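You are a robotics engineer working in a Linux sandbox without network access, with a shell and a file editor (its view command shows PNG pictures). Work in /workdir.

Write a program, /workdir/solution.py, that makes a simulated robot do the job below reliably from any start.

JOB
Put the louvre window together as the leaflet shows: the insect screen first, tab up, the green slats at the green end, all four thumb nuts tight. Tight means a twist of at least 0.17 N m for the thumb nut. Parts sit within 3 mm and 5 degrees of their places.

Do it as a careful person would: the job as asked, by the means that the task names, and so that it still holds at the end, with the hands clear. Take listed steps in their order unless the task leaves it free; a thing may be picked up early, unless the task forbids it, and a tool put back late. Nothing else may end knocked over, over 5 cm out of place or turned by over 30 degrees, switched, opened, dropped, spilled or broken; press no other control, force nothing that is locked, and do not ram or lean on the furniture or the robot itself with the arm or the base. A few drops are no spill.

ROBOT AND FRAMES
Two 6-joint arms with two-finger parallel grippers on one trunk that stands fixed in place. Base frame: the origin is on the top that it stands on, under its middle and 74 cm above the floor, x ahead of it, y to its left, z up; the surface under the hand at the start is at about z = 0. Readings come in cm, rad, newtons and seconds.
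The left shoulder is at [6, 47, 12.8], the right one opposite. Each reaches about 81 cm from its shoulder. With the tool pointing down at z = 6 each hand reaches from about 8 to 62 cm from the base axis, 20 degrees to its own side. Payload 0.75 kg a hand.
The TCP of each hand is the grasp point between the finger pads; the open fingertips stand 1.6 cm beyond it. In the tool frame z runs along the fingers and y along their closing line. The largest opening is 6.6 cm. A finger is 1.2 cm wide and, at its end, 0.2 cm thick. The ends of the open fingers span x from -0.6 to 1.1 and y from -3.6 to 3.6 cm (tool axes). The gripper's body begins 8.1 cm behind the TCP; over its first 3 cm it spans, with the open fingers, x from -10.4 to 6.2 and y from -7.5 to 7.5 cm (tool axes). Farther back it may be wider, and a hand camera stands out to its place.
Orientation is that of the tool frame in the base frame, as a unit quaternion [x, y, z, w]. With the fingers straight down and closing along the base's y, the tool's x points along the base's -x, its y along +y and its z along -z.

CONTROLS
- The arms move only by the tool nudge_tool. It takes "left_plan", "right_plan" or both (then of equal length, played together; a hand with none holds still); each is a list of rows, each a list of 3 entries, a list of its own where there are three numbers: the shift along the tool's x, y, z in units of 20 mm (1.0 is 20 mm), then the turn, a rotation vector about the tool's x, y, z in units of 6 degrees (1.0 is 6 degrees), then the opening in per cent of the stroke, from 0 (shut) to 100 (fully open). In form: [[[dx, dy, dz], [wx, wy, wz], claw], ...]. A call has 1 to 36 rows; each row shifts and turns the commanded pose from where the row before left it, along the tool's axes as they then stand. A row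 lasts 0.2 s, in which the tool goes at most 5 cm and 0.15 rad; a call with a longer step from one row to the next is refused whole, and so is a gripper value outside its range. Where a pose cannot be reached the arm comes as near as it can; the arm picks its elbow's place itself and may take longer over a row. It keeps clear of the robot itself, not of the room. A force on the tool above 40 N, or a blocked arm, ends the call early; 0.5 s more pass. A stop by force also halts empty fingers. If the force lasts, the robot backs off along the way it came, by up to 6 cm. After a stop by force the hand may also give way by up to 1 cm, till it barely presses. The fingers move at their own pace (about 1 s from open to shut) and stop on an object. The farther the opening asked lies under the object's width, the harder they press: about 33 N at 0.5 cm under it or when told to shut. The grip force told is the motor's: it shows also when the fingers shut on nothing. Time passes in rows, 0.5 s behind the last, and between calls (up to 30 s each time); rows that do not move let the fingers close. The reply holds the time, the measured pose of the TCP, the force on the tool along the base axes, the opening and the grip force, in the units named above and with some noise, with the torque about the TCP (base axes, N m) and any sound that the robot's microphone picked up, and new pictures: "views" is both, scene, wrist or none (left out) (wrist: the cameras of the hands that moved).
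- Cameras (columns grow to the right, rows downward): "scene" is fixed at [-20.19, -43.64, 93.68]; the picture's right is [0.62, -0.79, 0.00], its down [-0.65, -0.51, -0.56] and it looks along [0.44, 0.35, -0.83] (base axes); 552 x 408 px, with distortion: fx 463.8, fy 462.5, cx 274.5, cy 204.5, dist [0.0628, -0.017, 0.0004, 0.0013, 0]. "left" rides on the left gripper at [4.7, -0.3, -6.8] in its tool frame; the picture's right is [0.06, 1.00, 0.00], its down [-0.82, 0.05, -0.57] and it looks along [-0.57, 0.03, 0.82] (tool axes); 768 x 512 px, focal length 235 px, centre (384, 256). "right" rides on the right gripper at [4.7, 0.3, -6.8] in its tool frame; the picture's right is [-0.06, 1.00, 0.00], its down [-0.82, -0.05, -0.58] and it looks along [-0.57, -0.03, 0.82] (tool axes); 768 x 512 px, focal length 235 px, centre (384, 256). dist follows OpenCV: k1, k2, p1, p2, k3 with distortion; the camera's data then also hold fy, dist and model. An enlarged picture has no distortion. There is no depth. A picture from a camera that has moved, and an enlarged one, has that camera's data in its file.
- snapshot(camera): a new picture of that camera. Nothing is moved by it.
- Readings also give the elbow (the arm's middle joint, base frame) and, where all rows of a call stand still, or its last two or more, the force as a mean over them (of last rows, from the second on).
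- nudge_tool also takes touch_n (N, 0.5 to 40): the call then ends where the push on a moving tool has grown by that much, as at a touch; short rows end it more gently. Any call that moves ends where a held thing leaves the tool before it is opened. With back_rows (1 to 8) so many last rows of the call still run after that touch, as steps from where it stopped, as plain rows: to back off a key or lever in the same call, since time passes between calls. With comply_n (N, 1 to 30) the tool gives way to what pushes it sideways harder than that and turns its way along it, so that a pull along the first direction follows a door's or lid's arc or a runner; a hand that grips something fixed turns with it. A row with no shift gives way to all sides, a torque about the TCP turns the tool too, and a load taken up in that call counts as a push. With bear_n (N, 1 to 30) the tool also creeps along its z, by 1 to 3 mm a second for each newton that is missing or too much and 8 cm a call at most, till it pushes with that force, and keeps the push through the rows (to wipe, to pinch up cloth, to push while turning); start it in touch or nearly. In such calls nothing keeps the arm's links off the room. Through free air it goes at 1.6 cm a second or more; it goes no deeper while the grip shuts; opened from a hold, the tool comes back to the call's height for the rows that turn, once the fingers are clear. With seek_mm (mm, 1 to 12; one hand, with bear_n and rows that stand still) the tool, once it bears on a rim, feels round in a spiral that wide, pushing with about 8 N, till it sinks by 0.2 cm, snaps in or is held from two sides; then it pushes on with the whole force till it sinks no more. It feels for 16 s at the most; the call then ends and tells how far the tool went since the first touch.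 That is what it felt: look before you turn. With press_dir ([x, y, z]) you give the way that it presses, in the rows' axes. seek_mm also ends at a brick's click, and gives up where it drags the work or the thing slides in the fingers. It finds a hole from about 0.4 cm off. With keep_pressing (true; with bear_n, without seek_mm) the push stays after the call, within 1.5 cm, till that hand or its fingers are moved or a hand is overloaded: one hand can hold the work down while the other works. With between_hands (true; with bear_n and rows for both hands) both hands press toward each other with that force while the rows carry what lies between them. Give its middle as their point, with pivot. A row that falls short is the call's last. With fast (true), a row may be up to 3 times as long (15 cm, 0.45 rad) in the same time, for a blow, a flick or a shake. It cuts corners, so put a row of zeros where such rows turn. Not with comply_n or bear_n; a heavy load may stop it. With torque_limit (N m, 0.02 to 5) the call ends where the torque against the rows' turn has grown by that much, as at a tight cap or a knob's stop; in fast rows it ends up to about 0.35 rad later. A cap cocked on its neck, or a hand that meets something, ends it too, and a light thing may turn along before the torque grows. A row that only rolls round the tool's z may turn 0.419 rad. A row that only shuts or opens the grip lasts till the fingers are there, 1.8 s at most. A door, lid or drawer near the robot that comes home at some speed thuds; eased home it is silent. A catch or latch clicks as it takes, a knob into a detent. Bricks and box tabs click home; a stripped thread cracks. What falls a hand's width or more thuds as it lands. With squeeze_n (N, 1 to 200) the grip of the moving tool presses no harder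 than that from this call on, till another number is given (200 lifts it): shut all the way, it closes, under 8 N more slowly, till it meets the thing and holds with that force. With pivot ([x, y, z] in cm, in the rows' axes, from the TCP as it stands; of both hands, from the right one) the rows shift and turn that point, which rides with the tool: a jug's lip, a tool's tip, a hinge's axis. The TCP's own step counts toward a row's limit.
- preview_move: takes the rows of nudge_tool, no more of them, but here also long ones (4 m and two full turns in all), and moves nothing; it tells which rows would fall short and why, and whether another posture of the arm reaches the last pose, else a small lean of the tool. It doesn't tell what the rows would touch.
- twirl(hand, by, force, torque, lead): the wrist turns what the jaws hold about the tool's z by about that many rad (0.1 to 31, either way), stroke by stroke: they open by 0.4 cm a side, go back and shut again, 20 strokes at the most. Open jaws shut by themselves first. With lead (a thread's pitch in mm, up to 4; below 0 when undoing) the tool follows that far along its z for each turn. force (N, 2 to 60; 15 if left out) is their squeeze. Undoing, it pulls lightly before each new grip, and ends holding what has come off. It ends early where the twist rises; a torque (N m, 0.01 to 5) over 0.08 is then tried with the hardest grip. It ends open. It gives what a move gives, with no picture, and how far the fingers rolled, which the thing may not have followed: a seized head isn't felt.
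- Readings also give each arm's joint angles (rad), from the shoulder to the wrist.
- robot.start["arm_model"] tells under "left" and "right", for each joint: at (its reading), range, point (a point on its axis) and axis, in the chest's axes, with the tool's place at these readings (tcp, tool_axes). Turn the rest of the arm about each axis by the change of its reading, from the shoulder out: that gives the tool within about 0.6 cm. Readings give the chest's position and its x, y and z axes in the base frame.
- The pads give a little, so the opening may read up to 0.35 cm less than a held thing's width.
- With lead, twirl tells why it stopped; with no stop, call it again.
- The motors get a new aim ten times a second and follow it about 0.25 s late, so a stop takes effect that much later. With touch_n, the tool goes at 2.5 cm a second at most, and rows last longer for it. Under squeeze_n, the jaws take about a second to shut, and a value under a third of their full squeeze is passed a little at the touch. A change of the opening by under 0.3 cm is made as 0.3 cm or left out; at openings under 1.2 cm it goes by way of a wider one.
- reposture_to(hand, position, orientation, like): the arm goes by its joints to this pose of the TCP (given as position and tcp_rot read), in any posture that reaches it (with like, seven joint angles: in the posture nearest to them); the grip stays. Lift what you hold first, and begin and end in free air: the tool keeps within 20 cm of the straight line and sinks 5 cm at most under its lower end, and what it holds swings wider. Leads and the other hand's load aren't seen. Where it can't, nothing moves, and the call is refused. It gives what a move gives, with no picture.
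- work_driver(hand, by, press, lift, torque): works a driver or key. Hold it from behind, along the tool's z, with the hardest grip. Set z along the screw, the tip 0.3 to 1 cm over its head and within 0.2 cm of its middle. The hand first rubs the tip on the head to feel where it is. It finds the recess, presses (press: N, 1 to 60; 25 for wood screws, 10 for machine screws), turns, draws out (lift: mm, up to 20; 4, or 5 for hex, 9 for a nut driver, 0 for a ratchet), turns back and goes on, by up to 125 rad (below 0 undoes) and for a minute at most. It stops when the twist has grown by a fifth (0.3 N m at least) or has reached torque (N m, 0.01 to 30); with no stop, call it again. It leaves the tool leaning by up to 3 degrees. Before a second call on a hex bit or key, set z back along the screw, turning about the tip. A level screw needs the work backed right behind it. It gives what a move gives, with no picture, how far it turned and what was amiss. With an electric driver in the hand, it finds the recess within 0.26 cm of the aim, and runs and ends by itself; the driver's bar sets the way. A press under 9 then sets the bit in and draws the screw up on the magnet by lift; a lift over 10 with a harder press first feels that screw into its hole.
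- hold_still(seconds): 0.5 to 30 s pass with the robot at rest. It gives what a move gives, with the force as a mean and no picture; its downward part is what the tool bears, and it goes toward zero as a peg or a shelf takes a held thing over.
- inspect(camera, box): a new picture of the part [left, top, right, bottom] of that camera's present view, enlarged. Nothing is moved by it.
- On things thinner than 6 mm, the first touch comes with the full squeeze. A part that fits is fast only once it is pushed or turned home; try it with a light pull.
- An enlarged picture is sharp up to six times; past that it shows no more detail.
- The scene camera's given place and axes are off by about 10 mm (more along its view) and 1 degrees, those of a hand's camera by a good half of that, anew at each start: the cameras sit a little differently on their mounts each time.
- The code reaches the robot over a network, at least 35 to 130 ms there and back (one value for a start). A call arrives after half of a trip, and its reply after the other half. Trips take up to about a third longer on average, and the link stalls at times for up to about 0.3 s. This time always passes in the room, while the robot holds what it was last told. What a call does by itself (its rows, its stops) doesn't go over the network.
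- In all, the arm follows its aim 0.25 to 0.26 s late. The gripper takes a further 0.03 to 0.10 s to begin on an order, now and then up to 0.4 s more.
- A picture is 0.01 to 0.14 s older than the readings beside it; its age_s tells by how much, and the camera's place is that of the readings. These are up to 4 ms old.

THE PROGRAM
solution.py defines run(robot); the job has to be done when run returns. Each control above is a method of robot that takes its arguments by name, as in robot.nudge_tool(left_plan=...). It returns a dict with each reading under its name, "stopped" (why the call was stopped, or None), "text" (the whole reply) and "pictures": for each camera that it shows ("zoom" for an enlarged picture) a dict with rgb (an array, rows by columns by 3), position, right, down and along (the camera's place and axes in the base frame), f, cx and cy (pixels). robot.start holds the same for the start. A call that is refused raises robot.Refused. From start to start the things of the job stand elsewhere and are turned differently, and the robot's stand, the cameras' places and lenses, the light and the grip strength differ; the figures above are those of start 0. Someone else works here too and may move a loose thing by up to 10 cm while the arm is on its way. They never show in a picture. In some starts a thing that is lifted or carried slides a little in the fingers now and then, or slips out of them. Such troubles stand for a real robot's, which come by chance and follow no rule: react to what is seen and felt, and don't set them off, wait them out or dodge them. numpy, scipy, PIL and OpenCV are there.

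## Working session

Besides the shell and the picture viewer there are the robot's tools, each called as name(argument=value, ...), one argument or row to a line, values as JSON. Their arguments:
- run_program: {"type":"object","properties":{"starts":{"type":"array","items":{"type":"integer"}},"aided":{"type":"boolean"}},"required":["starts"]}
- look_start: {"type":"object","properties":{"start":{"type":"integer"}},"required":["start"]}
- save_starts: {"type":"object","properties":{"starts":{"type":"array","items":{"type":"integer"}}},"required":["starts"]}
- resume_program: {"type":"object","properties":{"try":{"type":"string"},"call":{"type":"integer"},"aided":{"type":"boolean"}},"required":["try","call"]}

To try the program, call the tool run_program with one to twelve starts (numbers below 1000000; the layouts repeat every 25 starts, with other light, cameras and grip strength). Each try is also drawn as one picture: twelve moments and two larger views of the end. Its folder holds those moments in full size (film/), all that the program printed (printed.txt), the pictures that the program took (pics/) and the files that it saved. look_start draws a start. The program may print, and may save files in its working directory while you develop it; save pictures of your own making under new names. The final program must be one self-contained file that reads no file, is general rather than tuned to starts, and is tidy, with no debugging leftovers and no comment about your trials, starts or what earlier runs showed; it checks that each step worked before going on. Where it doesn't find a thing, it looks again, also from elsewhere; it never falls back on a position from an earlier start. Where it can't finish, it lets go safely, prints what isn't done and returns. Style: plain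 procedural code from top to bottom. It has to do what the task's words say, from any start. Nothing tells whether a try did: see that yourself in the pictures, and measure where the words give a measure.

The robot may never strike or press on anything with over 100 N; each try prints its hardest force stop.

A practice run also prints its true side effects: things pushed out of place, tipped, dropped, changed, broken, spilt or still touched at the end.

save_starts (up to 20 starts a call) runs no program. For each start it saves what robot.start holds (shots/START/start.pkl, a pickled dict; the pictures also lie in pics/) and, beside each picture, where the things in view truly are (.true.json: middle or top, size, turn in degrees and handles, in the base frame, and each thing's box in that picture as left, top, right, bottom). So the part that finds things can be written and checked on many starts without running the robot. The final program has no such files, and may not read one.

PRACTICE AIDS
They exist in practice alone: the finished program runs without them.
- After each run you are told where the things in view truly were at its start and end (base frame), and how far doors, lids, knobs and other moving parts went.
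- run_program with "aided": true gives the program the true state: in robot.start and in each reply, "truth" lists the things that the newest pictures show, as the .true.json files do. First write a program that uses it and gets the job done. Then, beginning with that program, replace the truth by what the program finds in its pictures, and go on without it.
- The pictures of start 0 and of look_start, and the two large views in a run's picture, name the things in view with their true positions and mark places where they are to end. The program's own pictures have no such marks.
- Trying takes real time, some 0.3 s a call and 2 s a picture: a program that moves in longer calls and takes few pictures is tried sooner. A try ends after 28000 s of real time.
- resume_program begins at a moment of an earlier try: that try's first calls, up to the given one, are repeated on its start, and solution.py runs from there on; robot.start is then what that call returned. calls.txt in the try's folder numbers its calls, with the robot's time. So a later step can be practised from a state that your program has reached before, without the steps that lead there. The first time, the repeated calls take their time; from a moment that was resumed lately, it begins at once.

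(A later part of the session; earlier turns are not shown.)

```bash
cd /workdir && cat src/a_base.py src/b_shapes.py src/c_vision.py
```

```text
import cv2
import numpy as np
from scipy.optimize import least_squares
from scipy.spatial.transform import Rotation

# ---------------------------------------------------------------- geometry (cm, rad)

EX, EY, EZ = np.eye(3)
DEG = np.pi / 180


def turn(vector):
    return cv2.Rodrigues(np.array(vector, float))[0]


def rotvec(R):
    return Rotation.from_matrix(R).as_rotvec()


def pose(position=(0, 0, 0), R=np.eye(3)):
    T = np.eye(4)
    T[:3, :3], T[:3, 3] = R, position
    return T


def flat(x, y, yaw, z=0.0):
    return pose((x, y, z), turn(EZ * yaw))


def inv(T):
    return pose(-T[:3, :3].T @ T[:3, 3], T[:3, :3].T)


def apply(T, points):
    return np.asarray(points, float) @ T[:3, :3].T + T[:3, 3]


def shifted(T, by):
    return pose(T[:3, 3] + by, T[:3, :3])


def yaw_of(T):
    return np.arctan2(T[1, 0], T[0, 0])


def wrap(angle):
    return (angle + np.pi) % (2 * np.pi) - np.pi


def unit(v):
    return v / np.maximum(np.linalg.norm(v, axis=-1, keepdims=True), 1e-9)


def gap(A, B):
    """Distance and angle between two poses."""
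    return np.linalg.norm(A[:3, 3] - B[:3, 3]), np.linalg.norm(rotvec(A[:3, :3].T @ B[:3, :3]))


def between(A, B, share):
    R = A[:3, :3] @ turn(rotvec(A[:3, :3].T @ B[:3, :3]) * share)
    return pose(A[:3, 3] + (B[:3, 3] - A[:3, 3]) * share, R)


# ---------------------------------------------------------------- shapes of the parts

# An edge is sought as a step in one of these colour mixes; ANY takes a step of any colour.
ANY, BRIGHT, DARK, GREEN, GREY, BRASS = range(6)
MIXES = np.array([[0, 0, 0], [.1, .3, .6], [-.5, -.3, -.2], [-1.2, 1.2, 0], [-1, 0, 1.3], [1, .3, -1]])

FRAME_L, FRAME_W, FRAME_H = 13.3, 11.0, 7.2     # half length, half width, height; +x is the green end
BAR_IN, LINER_IN, LINER_FOOT = 8.8, 8.0, 2.3
RAIL_IN, RAIL_H, LEDGE_IN, LEDGE_H = 12.5, 4.45, 7.0, 0.5
STUD_X, STUD_Y, STUD_TOP = 10.0, 9.5, 8.8
GROOVE_PITCH, GROOVE_SLOPE, GROOVE_HALF = 3.9, 50 * DEG, 0.19
GROOVE_END = np.array([11.57, 0, 2.73])         # the bottom of the groove next to the green end
GROOVE_DOWN = np.array([np.cos(GROOVE_SLOPE), 0, -np.sin(GROOVE_SLOPE)])
GROOVE_UP = np.array([np.sin(GROOVE_SLOPE), 0, np.cos(GROOVE_SLOPE)])
MOUTH = (-4.25, -3.3)                           # its lips along the frame, from its bottom
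SLAT = (8.7, 0.15, 5.6)                         # half length, half thickness, height
LYING = pose((0, SLAT[2] / 2, SLAT[1]), turn(EX * 90 * DEG))     # a slat's pose in the axes of one that lies flat
BOARD_HALF, BOARD_H, SLOT_PITCH, SLOT_FOOT = (9.7, 12.2), 1.8, 4.2, 0.5
STRIP, STRIP_REST = (13.3, 1.55, 0.8), 1.2
SCREEN_L, SCREEN_W, SCREEN_H, SCREEN_RIM = 12.35, 7.85, 0.5, 1.0
TAB_HALF, TAB_TOP = (0.3, 2.0), 1.9
NUT_R, NUT_H, NUT_RING, HUB_R, HUB_H = 1.22, 1.6, 0.62, 0.8, 0.45
PITCH, TIGHT = 0.1 / (2 * np.pi), 0.17          # the thread's cm a radian; N m


def line(a, b, faces, inside, mix, outline=False, step=0.5):
    """Sample rows of an edge: place, direction, two face normals, the side that the mix is high on."""
    a, b = np.array(a, float), np.array(b, float)
    count = max(1, round(np.linalg.norm(b - a) / step))
    places = a + np.outer((np.arange(count) + 0.5) / count, b - a)
    rest = np.concatenate([unit(b - a), faces[0], faces[-1], inside, [mix, outline]])
    return np.hstack([places, np.tile(rest, (count, 1))])


def prism(corners, low, high, mix, step=0.5):
    """The outline edges of an upright prism with corners in counter-clockwise order."""
    corners = [np.array([x, y, 0.0]) for x, y in corners]
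    rows = []
    for before, a, b in zip(np.roll(corners, 1, 0), corners, np.roll(corners, -1, 0)):
        out, last = unit(np.cross(b - a, EZ)), unit(np.cross(a - before, EZ))
        rows += [line(a + EZ * high, b + EZ * high, [out, EZ], -out - EZ, mix, True, step),
                 line(a + EZ * low, b + EZ * low, [out, -EZ], EZ - out, mix, True, step),
                 line(a + EZ * low, a + EZ * high, [out, last], -out - last, mix, True, step)]
    return rows


def oblong(half_x, half_y, x=0.0, y=0.0):
    return [(x + half_x, y + half_y), (x - half_x, y + half_y), (x - half_x, y - half_y), (x + half_x, y - half_y)]


def circle(radius, count, x=0.0, y=0.0):
    return [(x + radius * np.cos(a), y + radius * np.sin(a)) for a in np.arange(count) * 2 * np.pi / count]


def painted(corners, z, mix, sign=1, step=0.5):
    """The border of a level patch, with the mix high inside it (or outside, for sign -1)."""
    corners = [np.array([x, y, z]) for x, y in corners]
    return [line(a, b, [EZ], sign * np.cross(EZ, b - a), mix, False, step)
            for a, b in zip(corners, np.roll(corners, -1, 0))]


def shape(edges, boxes):
    """Edges to look for, and boxes (low corner, high corner) that hide what is behind them."""
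    return {"edges": np.vstack(edges), "boxes": np.sort(np.array(boxes, float), axis=1)}


def frame_shape():
    L, W, H = FRAME_L, FRAME_W, FRAME_H
    edges, boxes = [], []
    for s in (1, -1):
        side, bar, liner = s * EY, s * BAR_IN, s * LINER_IN
        boxes += [[(-L, liner, 0), (L, s * W, H)], [(-L, s * LEDGE_IN, 0), (L, liner, LEDGE_H)],
                  [(s * RAIL_IN, -LINER_IN, 0), (s * L, LINER_IN, RAIL_H)]]
        edges += [line((-L, s * W, H), (L, s * W, H), [EZ, side], -side, ANY),
                  line((-L, bar, H), (L, bar, H), [EZ], side, BRIGHT),
                  line((-L, s * W, 0), (L, s * W, 0), [side], EZ, ANY, step=1.5),
                  line((-RAIL_IN, liner, LINER_FOOT), (RAIL_IN, liner, LINER_FOOT), [-side], EZ, DARK, step=1),
                  line((-RAIL_IN, s * LEDGE_IN, LEDGE_H), (RAIL_IN, s * LEDGE_IN, LEDGE_H), [EZ], side, GREY, step=1)]
        for e in (1, -1):
            end = e * EX
            edges += [line((e * L, bar, H), (e * L, s * W, H), [EZ, end], -end, ANY, step=0.25),
                      line((e * L, liner, H), (e * L, bar, H), [EZ, end], -end, ANY, True, 0.25),
                      line((e * L, s * W, 0), (e * L, s * W, H), [side, end], -end - side, ANY, True),
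                      line((e * L, liner, RAIL_H), (e * L, liner, H), [-side, end], side - end, ANY, True)]
            edges += prism(circle(0.29, 8, e * STUD_X, s * STUD_Y), H + 0.2, STUD_TOP - 0.1, ANY, 0.35)[2::3]
        lip = L
        for k in range(6):
            foot = GROOVE_END + (-k * GROOVE_PITCH, liner, 0)
            for w in (1, -1):
                wall = foot + w * GROOVE_HALF * GROOVE_UP
                edges.append(line(wall, wall - 5.2 * GROOVE_DOWN, [-side], -w * GROOVE_UP, DARK, step=0.7))
            x = foot[0] + MOUTH[1]
            edges += [line((x, liner, H), (x, bar, H), [EZ], EX, ANY, step=0.25),
                      line((x, liner, H), (lip, liner, H), [EZ, -side], side, ANY)]
            lip = foot[0] + MOUTH[0]
    for e, mix in ((1, GREEN), (-1, GREY)):
        for x, face in ((e * L, e * EX), (e * RAIL_IN, -e * EX)):
            edges.append(line((x, -LINER_IN, RAIL_H), (x, LINER_IN, RAIL_H), [EZ, face], -face - EZ, mix, True))
    edges += [line((L, -LINER_IN, 0), (L, LINER_IN, 0), [EX], EZ, GREEN, step=1)]
    return shape(edges, boxes)


def screen_shape():
    edges = prism(oblong(SCREEN_L, SCREEN_W), 0, SCREEN_H, ANY)
    edges += prism(oblong(*TAB_HALF), SCREEN_H, TAB_TOP, BRIGHT, 0.25)
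    edges += [line((e * TAB_HALF[0], -TAB_HALF[1], SCREEN_H), (e * TAB_HALF[0], TAB_HALF[1], SCREEN_H),
                   [e * EX], EZ, BRIGHT, step=0.25) for e in (1, -1)]
    return shape(edges, [[(-SCREEN_L, -SCREEN_W, 0), (SCREEN_L, SCREEN_W, SCREEN_H)],
                         [(-TAB_HALF[0], -TAB_HALF[1], 0), (*TAB_HALF, TAB_TOP)]])


def slat_shape(mix):
    x, y, z = SLAT
    return shape(prism(oblong(x, y), 0, z, mix, 0.4), [[(-x, -y, 0), SLAT]])


def lying_slat_shape(mix):
    x, y, z = SLAT[0], SLAT[2] / 2, 2 * SLAT[1]
    return shape(prism(oblong(x, y), 0, z, mix, 0.4), [[(-x, -y, 0), (x, y, z)]])


def rack_shape(slats):
    """The board with these slats standing in it."""
    (x, y, z), standing = SLAT, {slat["number"]: slat["mix"] for slat in slats}
    edges, boxes = painted(oblong(*BOARD_HALF), BOARD_H, ANY, step=0.8), [[(-BOARD_HALF[0], -BOARD_HALF[1], 0), (*BOARD_HALF, BOARD_H)]]
    for number in range(6):
        across = slot(number)[1, 3]
        if number in standing:
            edges += prism(oblong(x, y, 0, across), BOARD_H, SLOT_FOOT + z, standing[number], 0.5)[::3]
            edges += prism(oblong(x, y, 0, across), BOARD_H, SLOT_FOOT + z, ANY, 0.5)[2::3]
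            boxes.append([(-x, across - y, BOARD_H), (x, across + y, SLOT_FOOT + z)])
        else:
            edges += painted(oblong(x + 0.2, y + 0.05, 0, across), BOARD_H, DARK, step=1.0)
    return shape(edges, boxes)


def slot(number):
    """The pose on the board of a slat in this slot."""
    return pose((0, (number - 2.5) * SLOT_PITCH, SLOT_FOOT))


def strip_shape():
    x, y, z = STRIP
    edges = prism(oblong(x, y), 0, z, BRIGHT, 0.4)
    for e in (1, -1):
        edges += painted(circle(0.41, 10, e * STUD_X), z, DARK)
    return shape(edges, [[(-x, -y, 0), STRIP]])


def nut_shape(upside_down):
    low, high, brass = (0.06, NUT_H - HUB_H - 0.05, HUB_R) if upside_down else (HUB_H, NUT_H - 0.08, NUT_RING)
    edges = prism(circle(NUT_R, 20), low, high, DARK) + painted(circle(brass, 20), NUT_H, BRASS)
    return shape(edges, [[(-x, -y, low), (x, y, high + 0.08)] for x, y in ((0.85, 0.85), (1.15, 0.45), (0.45, 1.15))])


# One finger, with y counted outward from its tip's inner face: the edges of its outline, and convex pieces.
FINGER_EDGES = [((0.73, 0.23, 1.6), (1.55, 1.94, -2.36), EY), ((0.6, -0.03, 1.6), (-0.23, -0.03, 1.6), -EY),
                ((-0.23, -0.03, 1.6), (-2.36, 0.57, -4.34), -EY)]
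FINGER_PIECES = [
    [(0.6, -0.03, 1.6), (-0.23, -0.03, 1.6), (0.73, 0.23, 1.6), (1.74, 0.45, -3.3), (1.74, 2.35, -3.3),
     (-2.9, 0.7, -5.8), (-2.9, 2.5, -5.8), (1.3, 0.7, -6), (1.3, 2.5, -6)],
    [(x, y, z) for y in (0.55, 2.5) for x, z in ((1.2, -3.3), (1.95, -4.1), (2.3, -4.8), (2.3, -5.5), (2, -6.1), (0, -6))],
    [(x, y, z) for x in (-2.2, 2) for y in (0.65, 2.5) for z in (-5.9, -8.1)]]


def finger_shape(width):
    edges = []
    for side in (1, -1):
        for a, b, out in FINGER_EDGES:
            a, b = [(np.array(end) + EY * width / 2) * (1, side, 1) for end in (a, b)]
            edges += [line(a, b, [EX - EZ], -side * out, mix, step=0.07 if a[2] == b[2] else 0.25) for mix in (DARK, GREY)]
    return {"edges": np.vstack(edges), "boxes": []}


# ---------------------------------------------------------------- pictures

def project(view, points):
    """Pixel places and depths of points of the base frame."""
    local = apply(inv(view["T"]), points)
    depth = np.maximum(local[..., 2], 1e-3)
    return local[..., :2] / depth[..., None] * view["f"] + view["centre"], local[..., 2]


def finger_pieces(tool, width):
    return [apply(tool, (np.array(piece) + EY * width / 2) * (1, side, 1))
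            for piece in FINGER_PIECES for side in (1, -1)]


def cover(view, pieces, margin):
    """Mask of the pixels that these convex pieces hide."""
    mask = np.zeros(view["image"].shape[:2], np.uint8)
    for piece in pieces:
        pixels, depth = project(view, piece)
        if (depth > 0.5).sum() > 2:
            hull = cv2.convexHull(np.clip(pixels[depth > 0.5], -9000, 9000).astype(np.int32))
            cv2.fillConvexPoly(mask, hull, 1)
            cv2.polylines(mask, [hull], True, 1, 2 * margin + 1)
    return mask.astype(bool)


def hidden(eye, points, things):
    """Which points have a box of one of these things between them and the eye."""
    out = np.zeros(len(points), bool)
    for thing in things:
        into = inv(thing["T"])
        start, ray = apply(into, eye), (points - eye) @ into[:3, :3].T
        ray = np.where(np.abs(ray) < 1e-9, 1e-9, ray)
        for low, high in thing["shape"]["boxes"]:
            a, b = (low + 0.04 - start) / ray, (high - 0.04 - start) / ray
            enter, leave = np.minimum(a, b).max(1), np.maximum(a, b).min(1)
            out |= (enter < leave) & (enter < 1) & (leave > 0)
    return out


def visible_edges(view, thing, things):
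    """Place, pixel, pixel normal (toward the high side) and colour mix of each edge sample in sight."""
    rows, R, eye = thing["shape"]["edges"], thing["T"][:3, :3], view["T"][:3, 3]
    places = apply(thing["T"], rows[:, :3])
    sight = unit(eye - places)
    front = [np.sum(rows[:, k:k + 3] @ R.T * sight, 1) > 0 for k in (6, 9)]
    pixels, depth = project(view, places)
    height, width = view["mask"].shape
    keep = np.where(rows[:, 16] > 0, front[0] ^ front[1], front[0] | front[1]) & (depth > 1)
    keep &= (pixels > 3).all(1) & (pixels < (width - 4, height - 4)).all(1)
    keep &= np.linalg.norm(np.cross(rows[:, 3:6] @ R.T, sight), axis=1) > 0.2
    keep[keep] = ~view["mask"][pixels[keep, 1].astype(int), pixels[keep, 0].astype(int)]
    keep[keep] = ~hidden(eye, places[keep], things)
    rows, places, pixels = rows[keep], places[keep], pixels[keep]
    along = unit(project(view, places + 0.01 * rows[:, 3:6] @ R.T)[0] - pixels)
    normals = along[:, ::-1] * (1, -1)
    inward = project(view, places + 0.01 * rows[:, 12:15] @ R.T)[0] - pixels
    normals *= np.where(np.sum(inward * normals, 1) < 0, -1, 1)[:, None]
    return places, pixels, normals, rows[:, 15].astype(int)


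def step_size(change):
    """How large a change of colour is; a change of hue counts for more than one of brightness."""
    return 0.58 * np.linalg.norm(2.2 * change - 1.2 * change.mean(-1, keepdims=True), axis=-1)


def edge_candidates(view, pixels, normals, mixes, reach):
    """Offsets (pixels) and strengths (0 to 1) of the best colour steps across each sample."""
    steps = np.arange(-reach - 2, reach + 3)
    line_up = pixels[:, None] + steps[:, None] * normals[:, None]
    profile = 0
    for aside in (-1.5, 0, 1.5):
        grid = (line_up + aside * (normals[:, None, ::-1] * (1, -1))).astype(np.float32)
        profile = profile + cv2.remap(view["image"], grid, None, cv2.INTER_CUBIC, borderMode=cv2.BORDER_REPLICATE) / 3
    blocked = cv2.remap(view["mask"].view(np.uint8), line_up.astype(np.float32), None, cv2.INTER_NEAREST, borderValue=1)
    slope = profile[:, 2:] - profile[:, :-2]
    step = np.where(mixes[:, None] == ANY, step_size(slope), np.einsum("nkc,nc->nk", slope, MIXES[mixes]))
    before, here, after = step[:, :-2], step[:, 1:-1], step[:, 2:]
    contrast = np.maximum(here, 0) / (profile[:, 2:-2].mean(2) + 30)
    strength = np.where((here >= before) & (here > after) & (blocked[:, 2:-2] == 0),
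                        contrast ** 2 / (contrast ** 2 + 0.1 ** 2), 0)
    offset = steps[2:-2] + 0.5 * (after - before) / np.maximum(2 * here - before - after, 1e-6)
    best = np.argsort(-strength, axis=1)[:, :2 + reach // 5]
    return np.clip(np.take_along_axis(offset, best, 1), -99, 99), np.take_along_axis(strength, best, 1)


def freedom(movers, about, shift, tilt):
    """Lets the movers go together, by about so much along and round the axes of the pose `about`."""
    spread = np.concatenate([np.broadcast_to(shift, 3), np.broadcast_to(tilt, 3)])
    basis = np.kron(np.eye(2), about[:3, :3]) * spread
    return {"movers": movers, "origin": about[:3, 3].copy(), "basis": basis[:, spread > 0]}


def linearise(views, sought, things, freedoms, reach):
    """For all samples: how each freedom moves them across their edge, their candidates, and whose they are."""
    blocks = []
    for v, view in enumerate(views):
        axes, eye = view["T"][:3, :3], view["T"][:3, 3]
        for t, thing in enumerate(sought):
            places, pixels, normals, mixes = visible_edges(view, thing, things)
            if not len(places):
                continue
            depth = (places - eye) @ axes[:, 2]
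            tip = -np.sum(normals * (pixels - view["centre"]), 1)
            pull = np.column_stack([normals * view["f"], tip]) @ axes.T / depth[:, None]
            columns = []
            for free in freedoms:
                sign = sum((mover is thing) - (mover is view) for mover in free["movers"])
                columns.append(sign * np.hstack([pull, np.cross(places - free["origin"], pull)]) @ free["basis"])
            offsets, strengths = edge_candidates(view, pixels, normals, mixes, reach)
            blocks.append((np.hstack(columns), offsets, strengths, np.full(len(places), t), np.full(len(places), v)))
    return [np.concatenate(part) for part in zip(*blocks)]


def climb(rates, offsets, strengths, guesses, done, widths):
    """Moves each guess uphill while the catch round the edges narrows; gives guesses, scores and matches."""
    for width in widths:
        for _ in range(3):
            miss = offsets - (guesses @ rates.T)[:, :, None]
            match = strengths * np.exp(-0.5 * (miss / width) ** 2)
            weight = match / np.maximum(match.sum(2, keepdims=True), 1.0) / max(width, 1.2) ** 2
            normal = (rates.T * weight.sum(2)[:, None]) @ rates + np.eye(len(done))
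            force = (weight * miss).sum(2) @ rates - guesses - done
            guesses = guesses + np.linalg.solve(normal, force[..., None])[..., 0]
    match = match.max(2)
    return guesses, match.sum(1) - 2 * ((guesses + done) ** 2).sum(1), match


def fit(views, sought, freedoms, others=(), reach=12):
    """Moves cameras and things within their freedoms till the edges of the sought things lie on those in the
    pictures. Gives, for each sought thing, the share of its edge samples that match and their number."""
    things = list(sought) + list(others)
    done = np.zeros(sum(free["basis"].shape[1] for free in freedoms))
    rounds = [(reach, 24), (max(reach // 2, 4), 12), (4, 1), (3, 1)]
    for span, tries in rounds if reach > 4 else rounds[2:]:
        samples = linearise(views, sought, things, freedoms, span)
        if not samples:
            return [(0.0, 0)] * len(sought)
        rates, offsets, strengths, owner, _ = samples
        guesses = np.zeros((tries, len(done)))
        if tries > 1:
            cloud = np.random.default_rng(span).normal(size=(600, len(done)))
            cloud *= min(1.0, 0.4 * span / (np.sqrt(np.mean((cloud @ rates.T) ** 2)) + 1e-9))
            few = slice(None, None, max(1, len(rates) // 250))
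            miss = offsets[few] - (cloud @ rates[few].T)[:, :, None]
            worth = (strengths[few] * np.exp(-0.5 * (miss / (span / 6)) ** 2)).max(2).sum(1)
            guesses[1:] = cloud[np.argsort(-worth)[:tries - 1]]
        widths = np.geomspace(span / 4, 1.0, 4) if tries > 1 else (1.0, 0.7)
        guesses, scores, match = climb(rates, offsets, strengths, guesses, done, widths)
        step, match = guesses[scores.argmax()], match[scores.argmax()]
        done += step
        for free in freedoms:
            twist, step = free["basis"] @ step[:free["basis"].shape[1]], step[free["basis"].shape[1]:]
            R = turn(twist[3:])
            motion = pose(free["origin"] + twist[:3] - R @ free["origin"], R)
            for mover in free["movers"]:
                mover["T"] = motion @ mover["T"]
    return [(match[owner == t].sum() / max((owner == t).sum(), 1), int((owner == t).sum())) for t in range(len(sought))]


def search(view, thing, radius, yaws, count):
    """Likely poses of a level thing round its last place, from its top edges in the picture redrawn as a plan."""
    cell, rows, centre, z = 0.25, thing["shape"]["edges"], thing["T"][:2, 3], thing["T"][2, 3]
    slack = 2 if thing["kind"] in ("frame", "screen") else 1
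    rows = rows[np.abs(rows[:, 5]) < 0.1]
    top, band = {"screen": (SCREEN_H, 0.02), "frame": (FRAME_H + 0.2, 0.7)}.get(thing["kind"], (rows[:, 2].max(), 0.02))
    rows = rows[np.abs(rows[:, 2] - top) < band]
    rows = rows[::max(1, len(rows) // 70)]
    rim, size = int(np.linalg.norm(rows[:, :2], axis=1).max() / cell) + 2, 2 * int(radius / cell) + 1
    axis = (np.arange(size + 2 * rim) - rim - size // 2) * cell
    ground = np.stack(np.broadcast_arrays(centre[0] + axis, centre[1] + axis[:, None], z + top), 2)
    pixels, depth = project(view, ground)
    pixels = np.clip(pixels, -9, 9000).astype(np.float32)
    plan = cv2.remap(cv2.GaussianBlur(view["image"], (0, 0), 1.0), pixels, None, cv2.INTER_LINEAR)
    unseen = cv2.remap(view["mask"].view(np.uint8), pixels, None, cv2.INTER_NEAREST, borderValue=1) | (depth < 1)
    unseen = cv2.dilate(unseen, np.ones((3, 3))) > 0
    level = cv2.blur(plan.mean(2), (3, 3))[..., None] + 30
    slopes = [cv2.Sobel(plan, -1, *order) / 4 / level for order in ((1, 0), (0, 1))]
    steps, found = {}, []
    for yaw in yaws:
        R = turn(EZ * yaw)
        across = np.cross(EZ, rows[:, 3:6])
        across = across * np.sign(np.sum(across * rows[:, 12:15], 1))[:, None] @ R.T
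        ways = np.rint(np.arctan2(across[:, 1], across[:, 0]) / np.pi * 8).astype(int) % 16
        score = 0
        for (x, y, _), way, mix in zip(np.rint(rows[:, :3] @ R.T / cell).astype(int) + rim, ways, rows[:, 15]):
            if (way, mix) not in steps:
                c, s = np.cos(way * np.pi / 8), np.sin(way * np.pi / 8)
                along, aside = c * slopes[0] + s * slopes[1], c * slopes[1] - s * slopes[0]
                along, aside = [step_size(slope) if mix == ANY else slope @ MIXES[int(mix)] for slope in (along, aside)]
                step = np.where(unseen, 0, np.maximum(along - 1.5 * np.abs(aside), 0)).astype(np.float32) ** 2
                step = cv2.dilate(step / (step + 0.15 ** 2), np.ones((2 * slack + 1, 2 * slack + 1)))
                steps[way, mix] = np.where(unseen, np.float32(0.3), step)
            score = score + steps[way, mix][y:y + size, x:x + size]
        score = cv2.GaussianBlur(score / len(rows), (0, 0), slack)
        peaks = np.argwhere((score == cv2.dilate(score, np.ones((7, 7)))) & (score > 0.36))
        found += [(score[y, x], flat(centre[0] + axis[x + rim], centre[1] + axis[y + rim], yaw, z)) for y, x in peaks]
    best = []
    for _, T in sorted(found, key=lambda item: -item[0])[:600]:
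        if len(best) < count and all(np.abs(apply(T, rows[::9, :3]) - apply(other, rows[::9, :3])).max() > 1.5
                                     and (thing["kind"] != "nut" or gap(T, other)[0] > 1.5) for other in best):
            best.append(T)
    return best
```

```bash
cd /workdir && cat src/d_arms.py src/e_seeing.py
```

```text
# ---------------------------------------------------------------- arms

JOINTS = [0, 1, 3, 4, 5, 6]
DOWN = np.diag([-1.0, 1.0, -1.0])
TIPS, WRIST, STROKE = 1.6, 20.0, 6.6            # fingertips beyond the TCP, wrist behind it, largest opening
STRAIGHTEST_ELBOW = 0.45


def new_arm(robot, name):
    model, start = robot.start["arm_model"][name], robot.start
    arm = {key: np.array(model[key], float)[JOINTS] for key in ("at", "point", "axis", "range")}
    arm["axis"] = unit(arm["axis"])
    arm["range"][2, 0] = STRAIGHTEST_ELBOW
    arm.update(robot=robot, name=name, side=1 if name == "left" else -1, held=None, opening=100.0,
               chest=pose(start["chest position"]), errors=np.zeros(9), learnt=np.zeros((2, 6)),
               home=pose(model["tcp"], Rotation.from_matrix(np.array(model["tool_axes"]).T).as_matrix()))
    take_reading(arm, start)
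    arm["aim"], arm["command"] = arm["q"], forward(arm, arm["q"])[0]
    arm["shoulder"] = apply(arm["chest"], arm["point"][1])
    return arm


def forward(arm, q):
    """The tool pose that these joint angles read as, and its Jacobian."""
    T, axes, points = arm["chest"], [], []
    for axis, point, angle in zip(arm["axis"], arm["point"], q - arm["at"]):
        axes.append(T[:3, :3] @ axis)
        points.append(apply(T, point))
        R = turn(axis * angle)
        T = T @ pose(point - R @ point, R)
    T = T @ arm["home"]
    return T, np.hstack([np.cross(axes, T[:3, 3] - points), axes]).T


def twist(A, B):
    """The shift and turn, in base axes, that lead from pose A to pose B."""
    return np.concatenate([B[:3, 3] - A[:3, 3], rotvec(B[:3, :3] @ A[:3, :3].T)])


def solve(arm, T, q):
    for _ in range(40):
        now, J = forward(arm, q)
        miss = twist(now, T)
        if np.abs(miss).max() < 2e-4:
            return q
        step = np.linalg.lstsq(J, miss, rcond=None)[0]
        q = q + step / max(1, np.abs(step).max() / 0.3)
    return None


def true_pose(arm, q, errors=None):
    """Where the tool really is; the errors are six joint offsets and a shift of the arm's foot."""
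    errors = arm["errors"] if errors is None else errors
    return shifted(forward(arm, q + errors[:6])[0], errors[6:9])


def joints_for(arm, T, near=None):
    """The joint readings at which the tool is really at T, or None if that is out of reach."""
    offsets = arm["errors"][:6]
    q = solve(arm, shifted(T, -arm["errors"][6:]), (arm["q"] if near is None else near) + offsets)
    if q is not None and (q - offsets > arm["range"][:, 0]).all() and (q - offsets < arm["range"][:, 1] - 0.03).all():
        return q - offsets
    return None


def take_reading(arm, reply):
    name = arm["name"]
    angles = np.array(reply[name + "_joint angles"])[JOINTS]
    q = solve(arm, pose(reply[name + "_position"], Rotation.from_quat(reply[name + "_tcp_rot"]).as_matrix()), angles)
    arm["q"] = angles if q is None or np.abs(q - angles).max() > 0.01 else q
    arm["tool"], arm["width"] = true_pose(arm, arm["q"]), reply[name + "_width"]
    if arm["held"]:
        arm["held"]["T"] = arm["tool"] @ arm["grip"]


def lag(arm, q, way):
    """How far each joint comes to rest from its aim, going up (way 1) or down (way -1)."""
    radius = np.linalg.norm(forward(arm, q)[1][:3, 0])
    rising = np.array([-5, 0, -3, -4, -5, -6]) / 1000 + arm["learnt"][0]
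    falling = np.array([5, 0.92 * radius, 14, 4, 6, 6]) / 1000 + arm["learnt"][1]
    return np.where(way > 0, rising, falling)


def rows_to(arm, T):
    start, (distance, angle) = arm["command"], gap(arm["command"], T)
    count, rows = max(1, int(np.ceil(max(distance / 4.5, angle / 0.14)))), []
    for k in range(1, count + 1):
        there = between(start, T, k / count)
        step, arm["command"] = inv(arm["command"]) @ there, there
        rows.append([(step[:3, 3] / 2).tolist(), (rotvec(step[:3, :3]) / DEG / 6).tolist(), arm["opening"]])
    return rows


def still_rows(arm, count):
    return [[[0, 0, 0], [0, 0, 0], arm["opening"]]] * count


def note_reply(arm, reply):
    """Takes the readings over, and raises where a part was lost or the arm did not get through its move."""
    take_reading(arm, reply)
    take_reading(arm["other"], reply)
    short = "out of reach" in reply["text"]
    if reply["stopped"] or short:
        arm["aim"] = idle_aim(arm)
        arm["command"] = forward(arm, arm["aim"])[0]
        dev_log("STOP", arm["name"], reply["stopped"] or "short") #DEV
    dev_reply(arm, reply) #DEV
    for hand in (arm, arm["other"]):
        if hand["held"] and hand["width"] < 0.4 * hand["held width"]:
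            part, hand["held"] = hand["held"], None
            dev_log("NOTE lost", part["kind"], hand["tool"][:3, 3], "from", part["taken from"][:3, 3]) #DEV
            raise RuntimeError(f"the {part['kind']} slipped out of the fingers")
    if short or (reply["stopped"] and "torque grew" not in reply["stopped"]):
        raise RuntimeError(f"the {arm['name']} hand was stopped on its way")
    return reply


def send(arm, rows, **options):
    for first in range(0, len(rows), 36):
        plan = {arm["name"] + "_plan": rows[first:first + 36]}
        reply = note_reply(arm, arm["robot"].nudge_tool(**plan, **options))
        if reply["stopped"]:
            break
    return reply


def follow(arm, path, free=True, rest=0):
    """Takes the tool through these true poses, one a row, with each joint led by its friction lag."""
    q = stuck = arm["q"]
    aim = np.clip(arm["aim"], q - lag(arm, q, -1), q - lag(arm, q, 1))
    way, run, aims = np.zeros(6), np.zeros(6), []
    for goal in path:
        q = joints_for(arm, goal, q)
        if q is None:
            raise RuntimeError(f"the {arm['name']} hand cannot reach {goal[:3, 3].round(1)}")
        onward = np.sign(q - stuck) == way
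        moving = onward | (np.abs(q - stuck) > 0.0012)
        run = np.where(moving & ~onward, 0, run) + moving * np.abs(q - stuck)
        way = np.where(moving, np.sign(q - stuck), way)
        aim, stuck = np.where(moving, q - lag(arm, q, way), aim), np.where(moving, q, stuck)
        aims.append(aim)
    arm["aim"] = aim
    rows = [row for aim in aims for row in rows_to(arm, forward(arm, aim)[0])]
    send(arm, rows + still_rows(arm, rest))
    if free:
        miss = np.where(run > 0.006, np.clip(arm["q"] - stuck, -0.015, 0.015), 0)
        arm["learnt"] = np.clip(arm["learnt"] + miss * np.where([way > 0, way < 0], 0.5, 0.25), -0.025, 0.025)


def straight(A, B, step=2.0):
    """Poses along a straight line, eased at both ends."""
    distance, angle = gap(A, B)
    count = int(np.ceil(max(distance / step, angle / min(0.09, step / 15)))) + 1
    shares = np.arange(1, count + 1) / count
    return [between(A, B, share - 0.1 * np.sin(2 * np.pi * share)) for share in shares]


def move(arm, *goals, step=2.0, free=True):
    starts = [arm["tool"], *goals]
    follow(arm, [T for A, B in zip(starts, goals) for T in straight(A, B, step)], free)


def idle_aim(arm):
    """The aim that pulls no joint either way."""
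    return arm["q"] - (lag(arm, arm["q"], 1) + lag(arm, arm["q"], -1)) / 2


def relax(arm):
    arm["aim"] = idle_aim(arm)
    return send(arm, rows_to(arm, forward(arm, arm["aim"])[0]))


def resync(arm):
    """Gives the arm an absolute aim where it is, as the relative rows drift; for free air only."""
    aim = idle_aim(arm)
    T = forward(arm, aim)[0]
    try:
        reply = arm["robot"].reposture_to(hand=arm["name"], position=T[:3, 3].tolist(), like=np.insert(aim, 2, 0).tolist(),
                                          orientation=Rotation.from_matrix(T[:3, :3]).as_quat().tolist())
    except arm["robot"].Refused:
        dev_log("NOTE resync refused", arm["name"], arm["tool"][:3, 3], arm["q"]) #DEV
        DEV["calls"] += 1 #DEV
        return
    arm["aim"], arm["command"], arm["learnt"] = aim, T, arm["learnt"] - 0.5 * arm["learnt"].mean(0)
    note_reply(arm, reply)


def upright(x, y, z, yaw, lean=0.0):
    """A tool pose whose camera looks along `yaw`, with the fingers leaning that way from straight down."""
    return pose((x, y, z), turn(EZ * yaw) @ turn(-EY * lean) @ DOWN)


def bearing(arm, point):
    return np.arctan2(*(point - arm["shoulder"])[1::-1])


def in_reach(arm, T):
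    """This pose, leant and shifted to or from the shoulder as far as the arm needs to get there."""
    out = (T[:3, 3] - arm["shoulder"]) * (1, 1, 0)
    T, way, out = shifted(T, unit(out) * max(11 - np.linalg.norm(out), 0)), np.sign(np.linalg.norm(out) - 30), unit(out)
    for k in range(30):
        R = turn(np.cross(out, EZ) * way * min(k, 12) * 2.5 * DEG) @ T[:3, :3]
        leant = pose(T[:3, 3] - out * way * max(k - 12, 0), R)
        wrist = leant[:3, 3] - WRIST * R[:, 2] - arm["shoulder"]
        if np.linalg.norm(wrist) < 59.0 and (way > 0 or wrist @ out > 16.5):
            break
    return leant


def travel(arm, goal, height=15.0):
    """Goes up to a safe height, over and down to the goal; the wrist turns the way its range allows."""
    start = arm["tool"]
    top = max(height, goal[2, 3])
    raised = shifted(start, EZ * max(top - start[2, 3], 0) * (start[2, 3] < height))
    over = shifted(goal, EZ * (top - goal[2, 3]))
    path = [in_reach(arm, T) for T in straight(start, raised)] if start[2, 3] < height - 0.5 else []
    first, last = joints_for(arm, in_reach(arm, raised)), posture(arm, in_reach(arm, over))
    if first is None or last is None:
        raise RuntimeError(f"the {arm['name']} hand has no way to {goal[:3, 3].round(1)}")
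    count = max(len(straight(raised, over)), int(np.abs(last - first).max() / 0.09))
    for share in np.arange(1, count + 1) / count:
        share -= 0.1 * np.sin(2 * np.pi * share)
        R = true_pose(arm, first + (last - first) * share)[:3, :3]
        path.append(in_reach(arm, pose(clear_of_foot(arm, between(raised, over, share)[:3, 3], goal, start), R)))
    if top - goal[2, 3] > 0.1:
        path += [in_reach(arm, T) for T in straight(over, goal)[:-1]] + [goal]
    follow(arm, path)
    resync(arm)


def clear_of_foot(arm, point, *ends):
    """Pushes a point of a path out to where the hand passes well clear of the arm's own foot."""
    least = min([22.0] + [np.linalg.norm((T[:3, 3] - arm["shoulder"])[:2]) for T in ends])
    out = (point - arm["shoulder"]) * (1, 1, 0)
    return point + unit(out) * max(least - np.linalg.norm(out), 0)


def posture(arm, T):
    """Joint angles for a pose with the elbow up, or None if that is out of reach."""
    swing, sense = bearing(arm, T[:3, 3] - WRIST * T[:3, 2]), arm["axis"][0, 2]
    yaw = np.arctan2(-T[1, 0] - T[0, 1], T[1, 1] - T[0, 0])
    return joints_for(arm, T, np.array([sense * swing, 0.1, 1.5, 0, 1.4, sense * wrap(swing - yaw)]))


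def roll(arm, to, step=0.4, **options):
    """Turns the last joint alone to this angle."""
    angle = to - arm["aim"][5]
    count = max(1, int(np.ceil(abs(angle) / step)))
    arm["aim"] = arm["aim"] + angle * np.eye(6)[5]
    about = angle * np.sign(arm["axis"][5] @ arm["home"][:3, 2])
    arm["command"] = arm["command"] @ flat(0, 0, about)
    return send(arm, [[[0, 0, 0], [0, 0, about / count / DEG / 6], arm["opening"]]] * count, **options)


def set_grip(arm, width, **options):
    """Opens or shuts the fingers to this width."""
    arm["opening"] = float(np.clip(width / STROKE * 100, 0, 100))
    return send(arm, still_rows(arm, 2), **options)


# ---------------------------------------------------------------- looking with the hand cameras

def picture_view(picture):
    R = Rotation.from_matrix(np.array([picture["right"], picture["down"], picture["along"]]).T).as_matrix()
    image = cv2.GaussianBlur(np.asarray(picture["rgb"], np.float32), (0, 0), 0.6)
    return {"T": pose(picture["position"], R), "f": picture["f"], "image": image,
            "centre": np.array([picture["cx"], picture["cy"]]) - 0.5, "mask": np.zeros(image.shape[:2], bool)}


def look(*arms):
    """One view from each of these hands, with the pixels that the robot hides masked."""
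    reply = arms[0]["robot"].nudge_tool(**{arm["name"] + "_plan": still_rows(arm, 1) for arm in arms}, views="wrist")
    note_reply(arms[0], reply)
    views = []
    for arm in arms:
        view, other = picture_view(reply["pictures"][arm["name"]]), arm["other"]
        view.update(T=arm["tool"] @ arm["mount"], tool=arm["tool"], q=arm["q"], width=arm["width"])
        body = apply(other["tool"], [(x, y, z) for x, y in oblong(7.5, 5.5, -1.5) for z in (-8.1, -20)])
        view["mask"] = (cover(view, finger_pieces(arm["tool"], arm["width"]), 5)
                        | cover(view, finger_pieces(other["tool"], other["width"]) + [body], 3))
        views.append(view)
    return views


def find_mount(arm, views):
    """Places the camera on its hand by the outline of the fingers in these pictures."""
    fingers, best = {"T": np.eye(4), "shape": finger_shape(views[0]["width"])}, (0.0, arm["mount"])
    for depth in (0, -1, 1):
        T = arm["mount"] @ pose(EZ * depth)
        trial = [dict(view, T=T, mask=np.zeros_like(view["mask"])) for view in views]
        fit(trial, [fingers], [freedom(trial, T, 0.6, 0)], reach=50)
        share = fit(trial, [fingers], [freedom(trial, trial[0]["T"], 0.2, 0.5 * DEG)], reach=8)[0][0]
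        best = max(best, (share, trial[0]["T"]), key=lambda item: item[0])
    dev_log("mount", arm["name"], best[0], best[1][:3, 3]) #DEV
    arm["mount"] = best[1]


def viewpoint(target, yaw, dip, distance):
    """The tool pose from which the camera sees the target just below the fingertips."""
    T = upright(0, 0, 0, yaw, np.pi / 2 - dip - 20 * DEG)
    sight = turn(EZ * yaw) @ (np.cos(dip), 0, -np.sin(dip))
    return shifted(T, target - distance * sight - apply(T, (4.7, 0, -6.8)))


def level_freedom(things, shift, spin):
    return freedom(things, things[0]["T"], (shift, shift, 0), (0, 0, spin))


def merit(result):
    """One figure for a fit: matched edge samples, less the share that any pose would match."""
    return (result[0] - 0.45) * result[1] ** 0.75


def best_fit(view, thing, guesses, others=(), play=(0.15, 0.3 * DEG), reach=12):
    """Tries the thing at each guess; gives the best result, with the poses of the thing and of the camera."""
    best = ((0.0, 0), thing["T"], view["T"])
    for guess in guesses:
        eye, trial = dict(view), dict(thing, T=guess)
        spin = 0 if thing["kind"] == "nut" else 3 * DEG
        freedoms = [level_freedom([trial], 0.6, spin), freedom([eye], view["tool"], *play)]
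        result = fit([eye], [trial], freedoms, others, reach)[0]
        if result[1] and (not best[0][1] or merit(result) > merit(best[0])):
            best = (result, trial["T"], eye["T"])
    return best


def frame_in_view(view, frame, known, play):
    """The fit of the frame in one view, tried end for end and a groove's pitch to either side."""
    reach = 24 if play[0] > 0.3 else 12
    best = best_fit(view, frame, [frame["T"]] if known else [], (), play, reach)
    if best[0][0] < 0.62:
        guesses = search(view, frame, 22, np.arange(-90, 90, 4) * DEG, 4)
        best = best_fit(view, frame, guesses + [T @ flat(0, 0, np.pi) for T in guesses], (), play, reach)
    turns = [best[1] @ flat(k * GROOVE_PITCH, 0, end) for k in (0, 1, -1) for end in (0, np.pi)]
    return best_fit(dict(view, T=best[2]), frame, turns, (), play, 6)


def fit_errors(arms, sightings, frame):
    """Solves for the arms' joint offsets, the tilt of their cameras and the frame's place, from sightings of
    the frame: (arm, joint angles, camera pose relative to the frame)."""
    def mount(arm, tilt):
        return pose(EZ * TIPS, turn(tilt)) @ pose(-EZ * TIPS) @ arm["mount"]

    def misses(x):
        out = [x[:24] / np.tile([2 * DEG] * 6 + [0.1] * 3 + [0.4 * DEG] * 3, 2)]
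        for arm, q, camera in sightings:
            own = x[:12] if arm is arms[0] else x[12:24]
            seen = flat(*x[24:]) @ camera @ inv(mount(arm, own[9:]))
            out.append(twist(true_pose(arm, q, own[:9]), seen) / ([0.1] * 3 + [0.25 * DEG] * 3))
        return np.concatenate(out)

    x = np.concatenate([np.zeros(24), frame["T"][:2, 3], [yaw_of(frame["T"])]])
    x = least_squares(misses, x, loss="soft_l1", f_scale=2, x_scale="jac").x
    frame["T"] = flat(*x[24:])
    for arm, own in zip(arms, (x[:12], x[12:24])):
        arm["errors"], arm["tilted mount"] = own[:9], mount(arm, own[9:])
        arm["tool"] = true_pose(arm, arm["q"])
    return np.abs(misses(x)[24:]).reshape(-1, 6).max(1)


def park(arm):
    travel(arm, upright(24, 36 * arm["side"], 22, 0), 20)


def calibrate(arms, frame):
    """Finds the frame, and from views of it in several postures learns how each arm errs."""
    sightings = []
    for arm in arms[::-1]:
        park(arm["other"])
        inward, seen, views = -arm["side"], 0, []
        for yaw, dip, distance in ((0, 70, 31), (90, 60, 30), (45, 45, 38), (90, 40, 42), (0, 55, 27), (125, 60, 30),
                                   (60, 70, 34), (20, 50, 36)):
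            if seen == 6:
                break
            goal = viewpoint(frame["T"][:3, 3] + EZ * 5, inward * yaw * DEG, dip * DEG, distance)
            travel(arm, in_reach(arm, goal), 18)
            view = look(arm)[0]
            views.append(view)
            play = (0.2, 0.8 * DEG) if seen > 1 else (0.6, 2.5 * DEG)
            result, place, camera = frame_in_view(view, frame, bool(sightings), play)
            dev_log("frame seen", arm["name"], result, place[:2, 3], yaw_of(place) / DEG) #DEV
            dev_draw([dict(view, T=camera)], [dict(frame, T=place)]) #DEV
            if result[0] < 0.55 or result[1] < 200:
                continue
            if not sightings:
                frame["T"] = place
            sightings.append((arm, view["q"], inv(place) @ camera))
            seen += 1
            fit_errors(arms, sightings, frame)
        if seen < 3:
            raise RuntimeError("the frame was not found")
        find_mount(arm, views[:4])
    worst = fit_errors(arms, sightings, frame)
    dev_log("calibrated", worst, [(arm["errors"][:6] / DEG, arm["errors"][6:]) for arm in arms], frame["T"][:2, 3], yaw_of(frame["T"]) / DEG) #DEV
    for arm in arms:
        arm["mount"] = arm["tilted mount"]


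def wake(robot):
    """The two arms, with their cameras placed by the fingers in the first pictures."""
    arms = [new_arm(robot, name) for name in ("left", "right")]
    for arm, other in zip(arms, arms[::-1]):
        view = dict(picture_view(robot.start["pictures"][arm["name"]]), width=arm["width"])
        arm["other"], arm["mount"] = other, inv(arm["tool"]) @ view["T"]
        find_mount(arm, [view])
    for arm in arms:
        resync(arm)
    return arms
```

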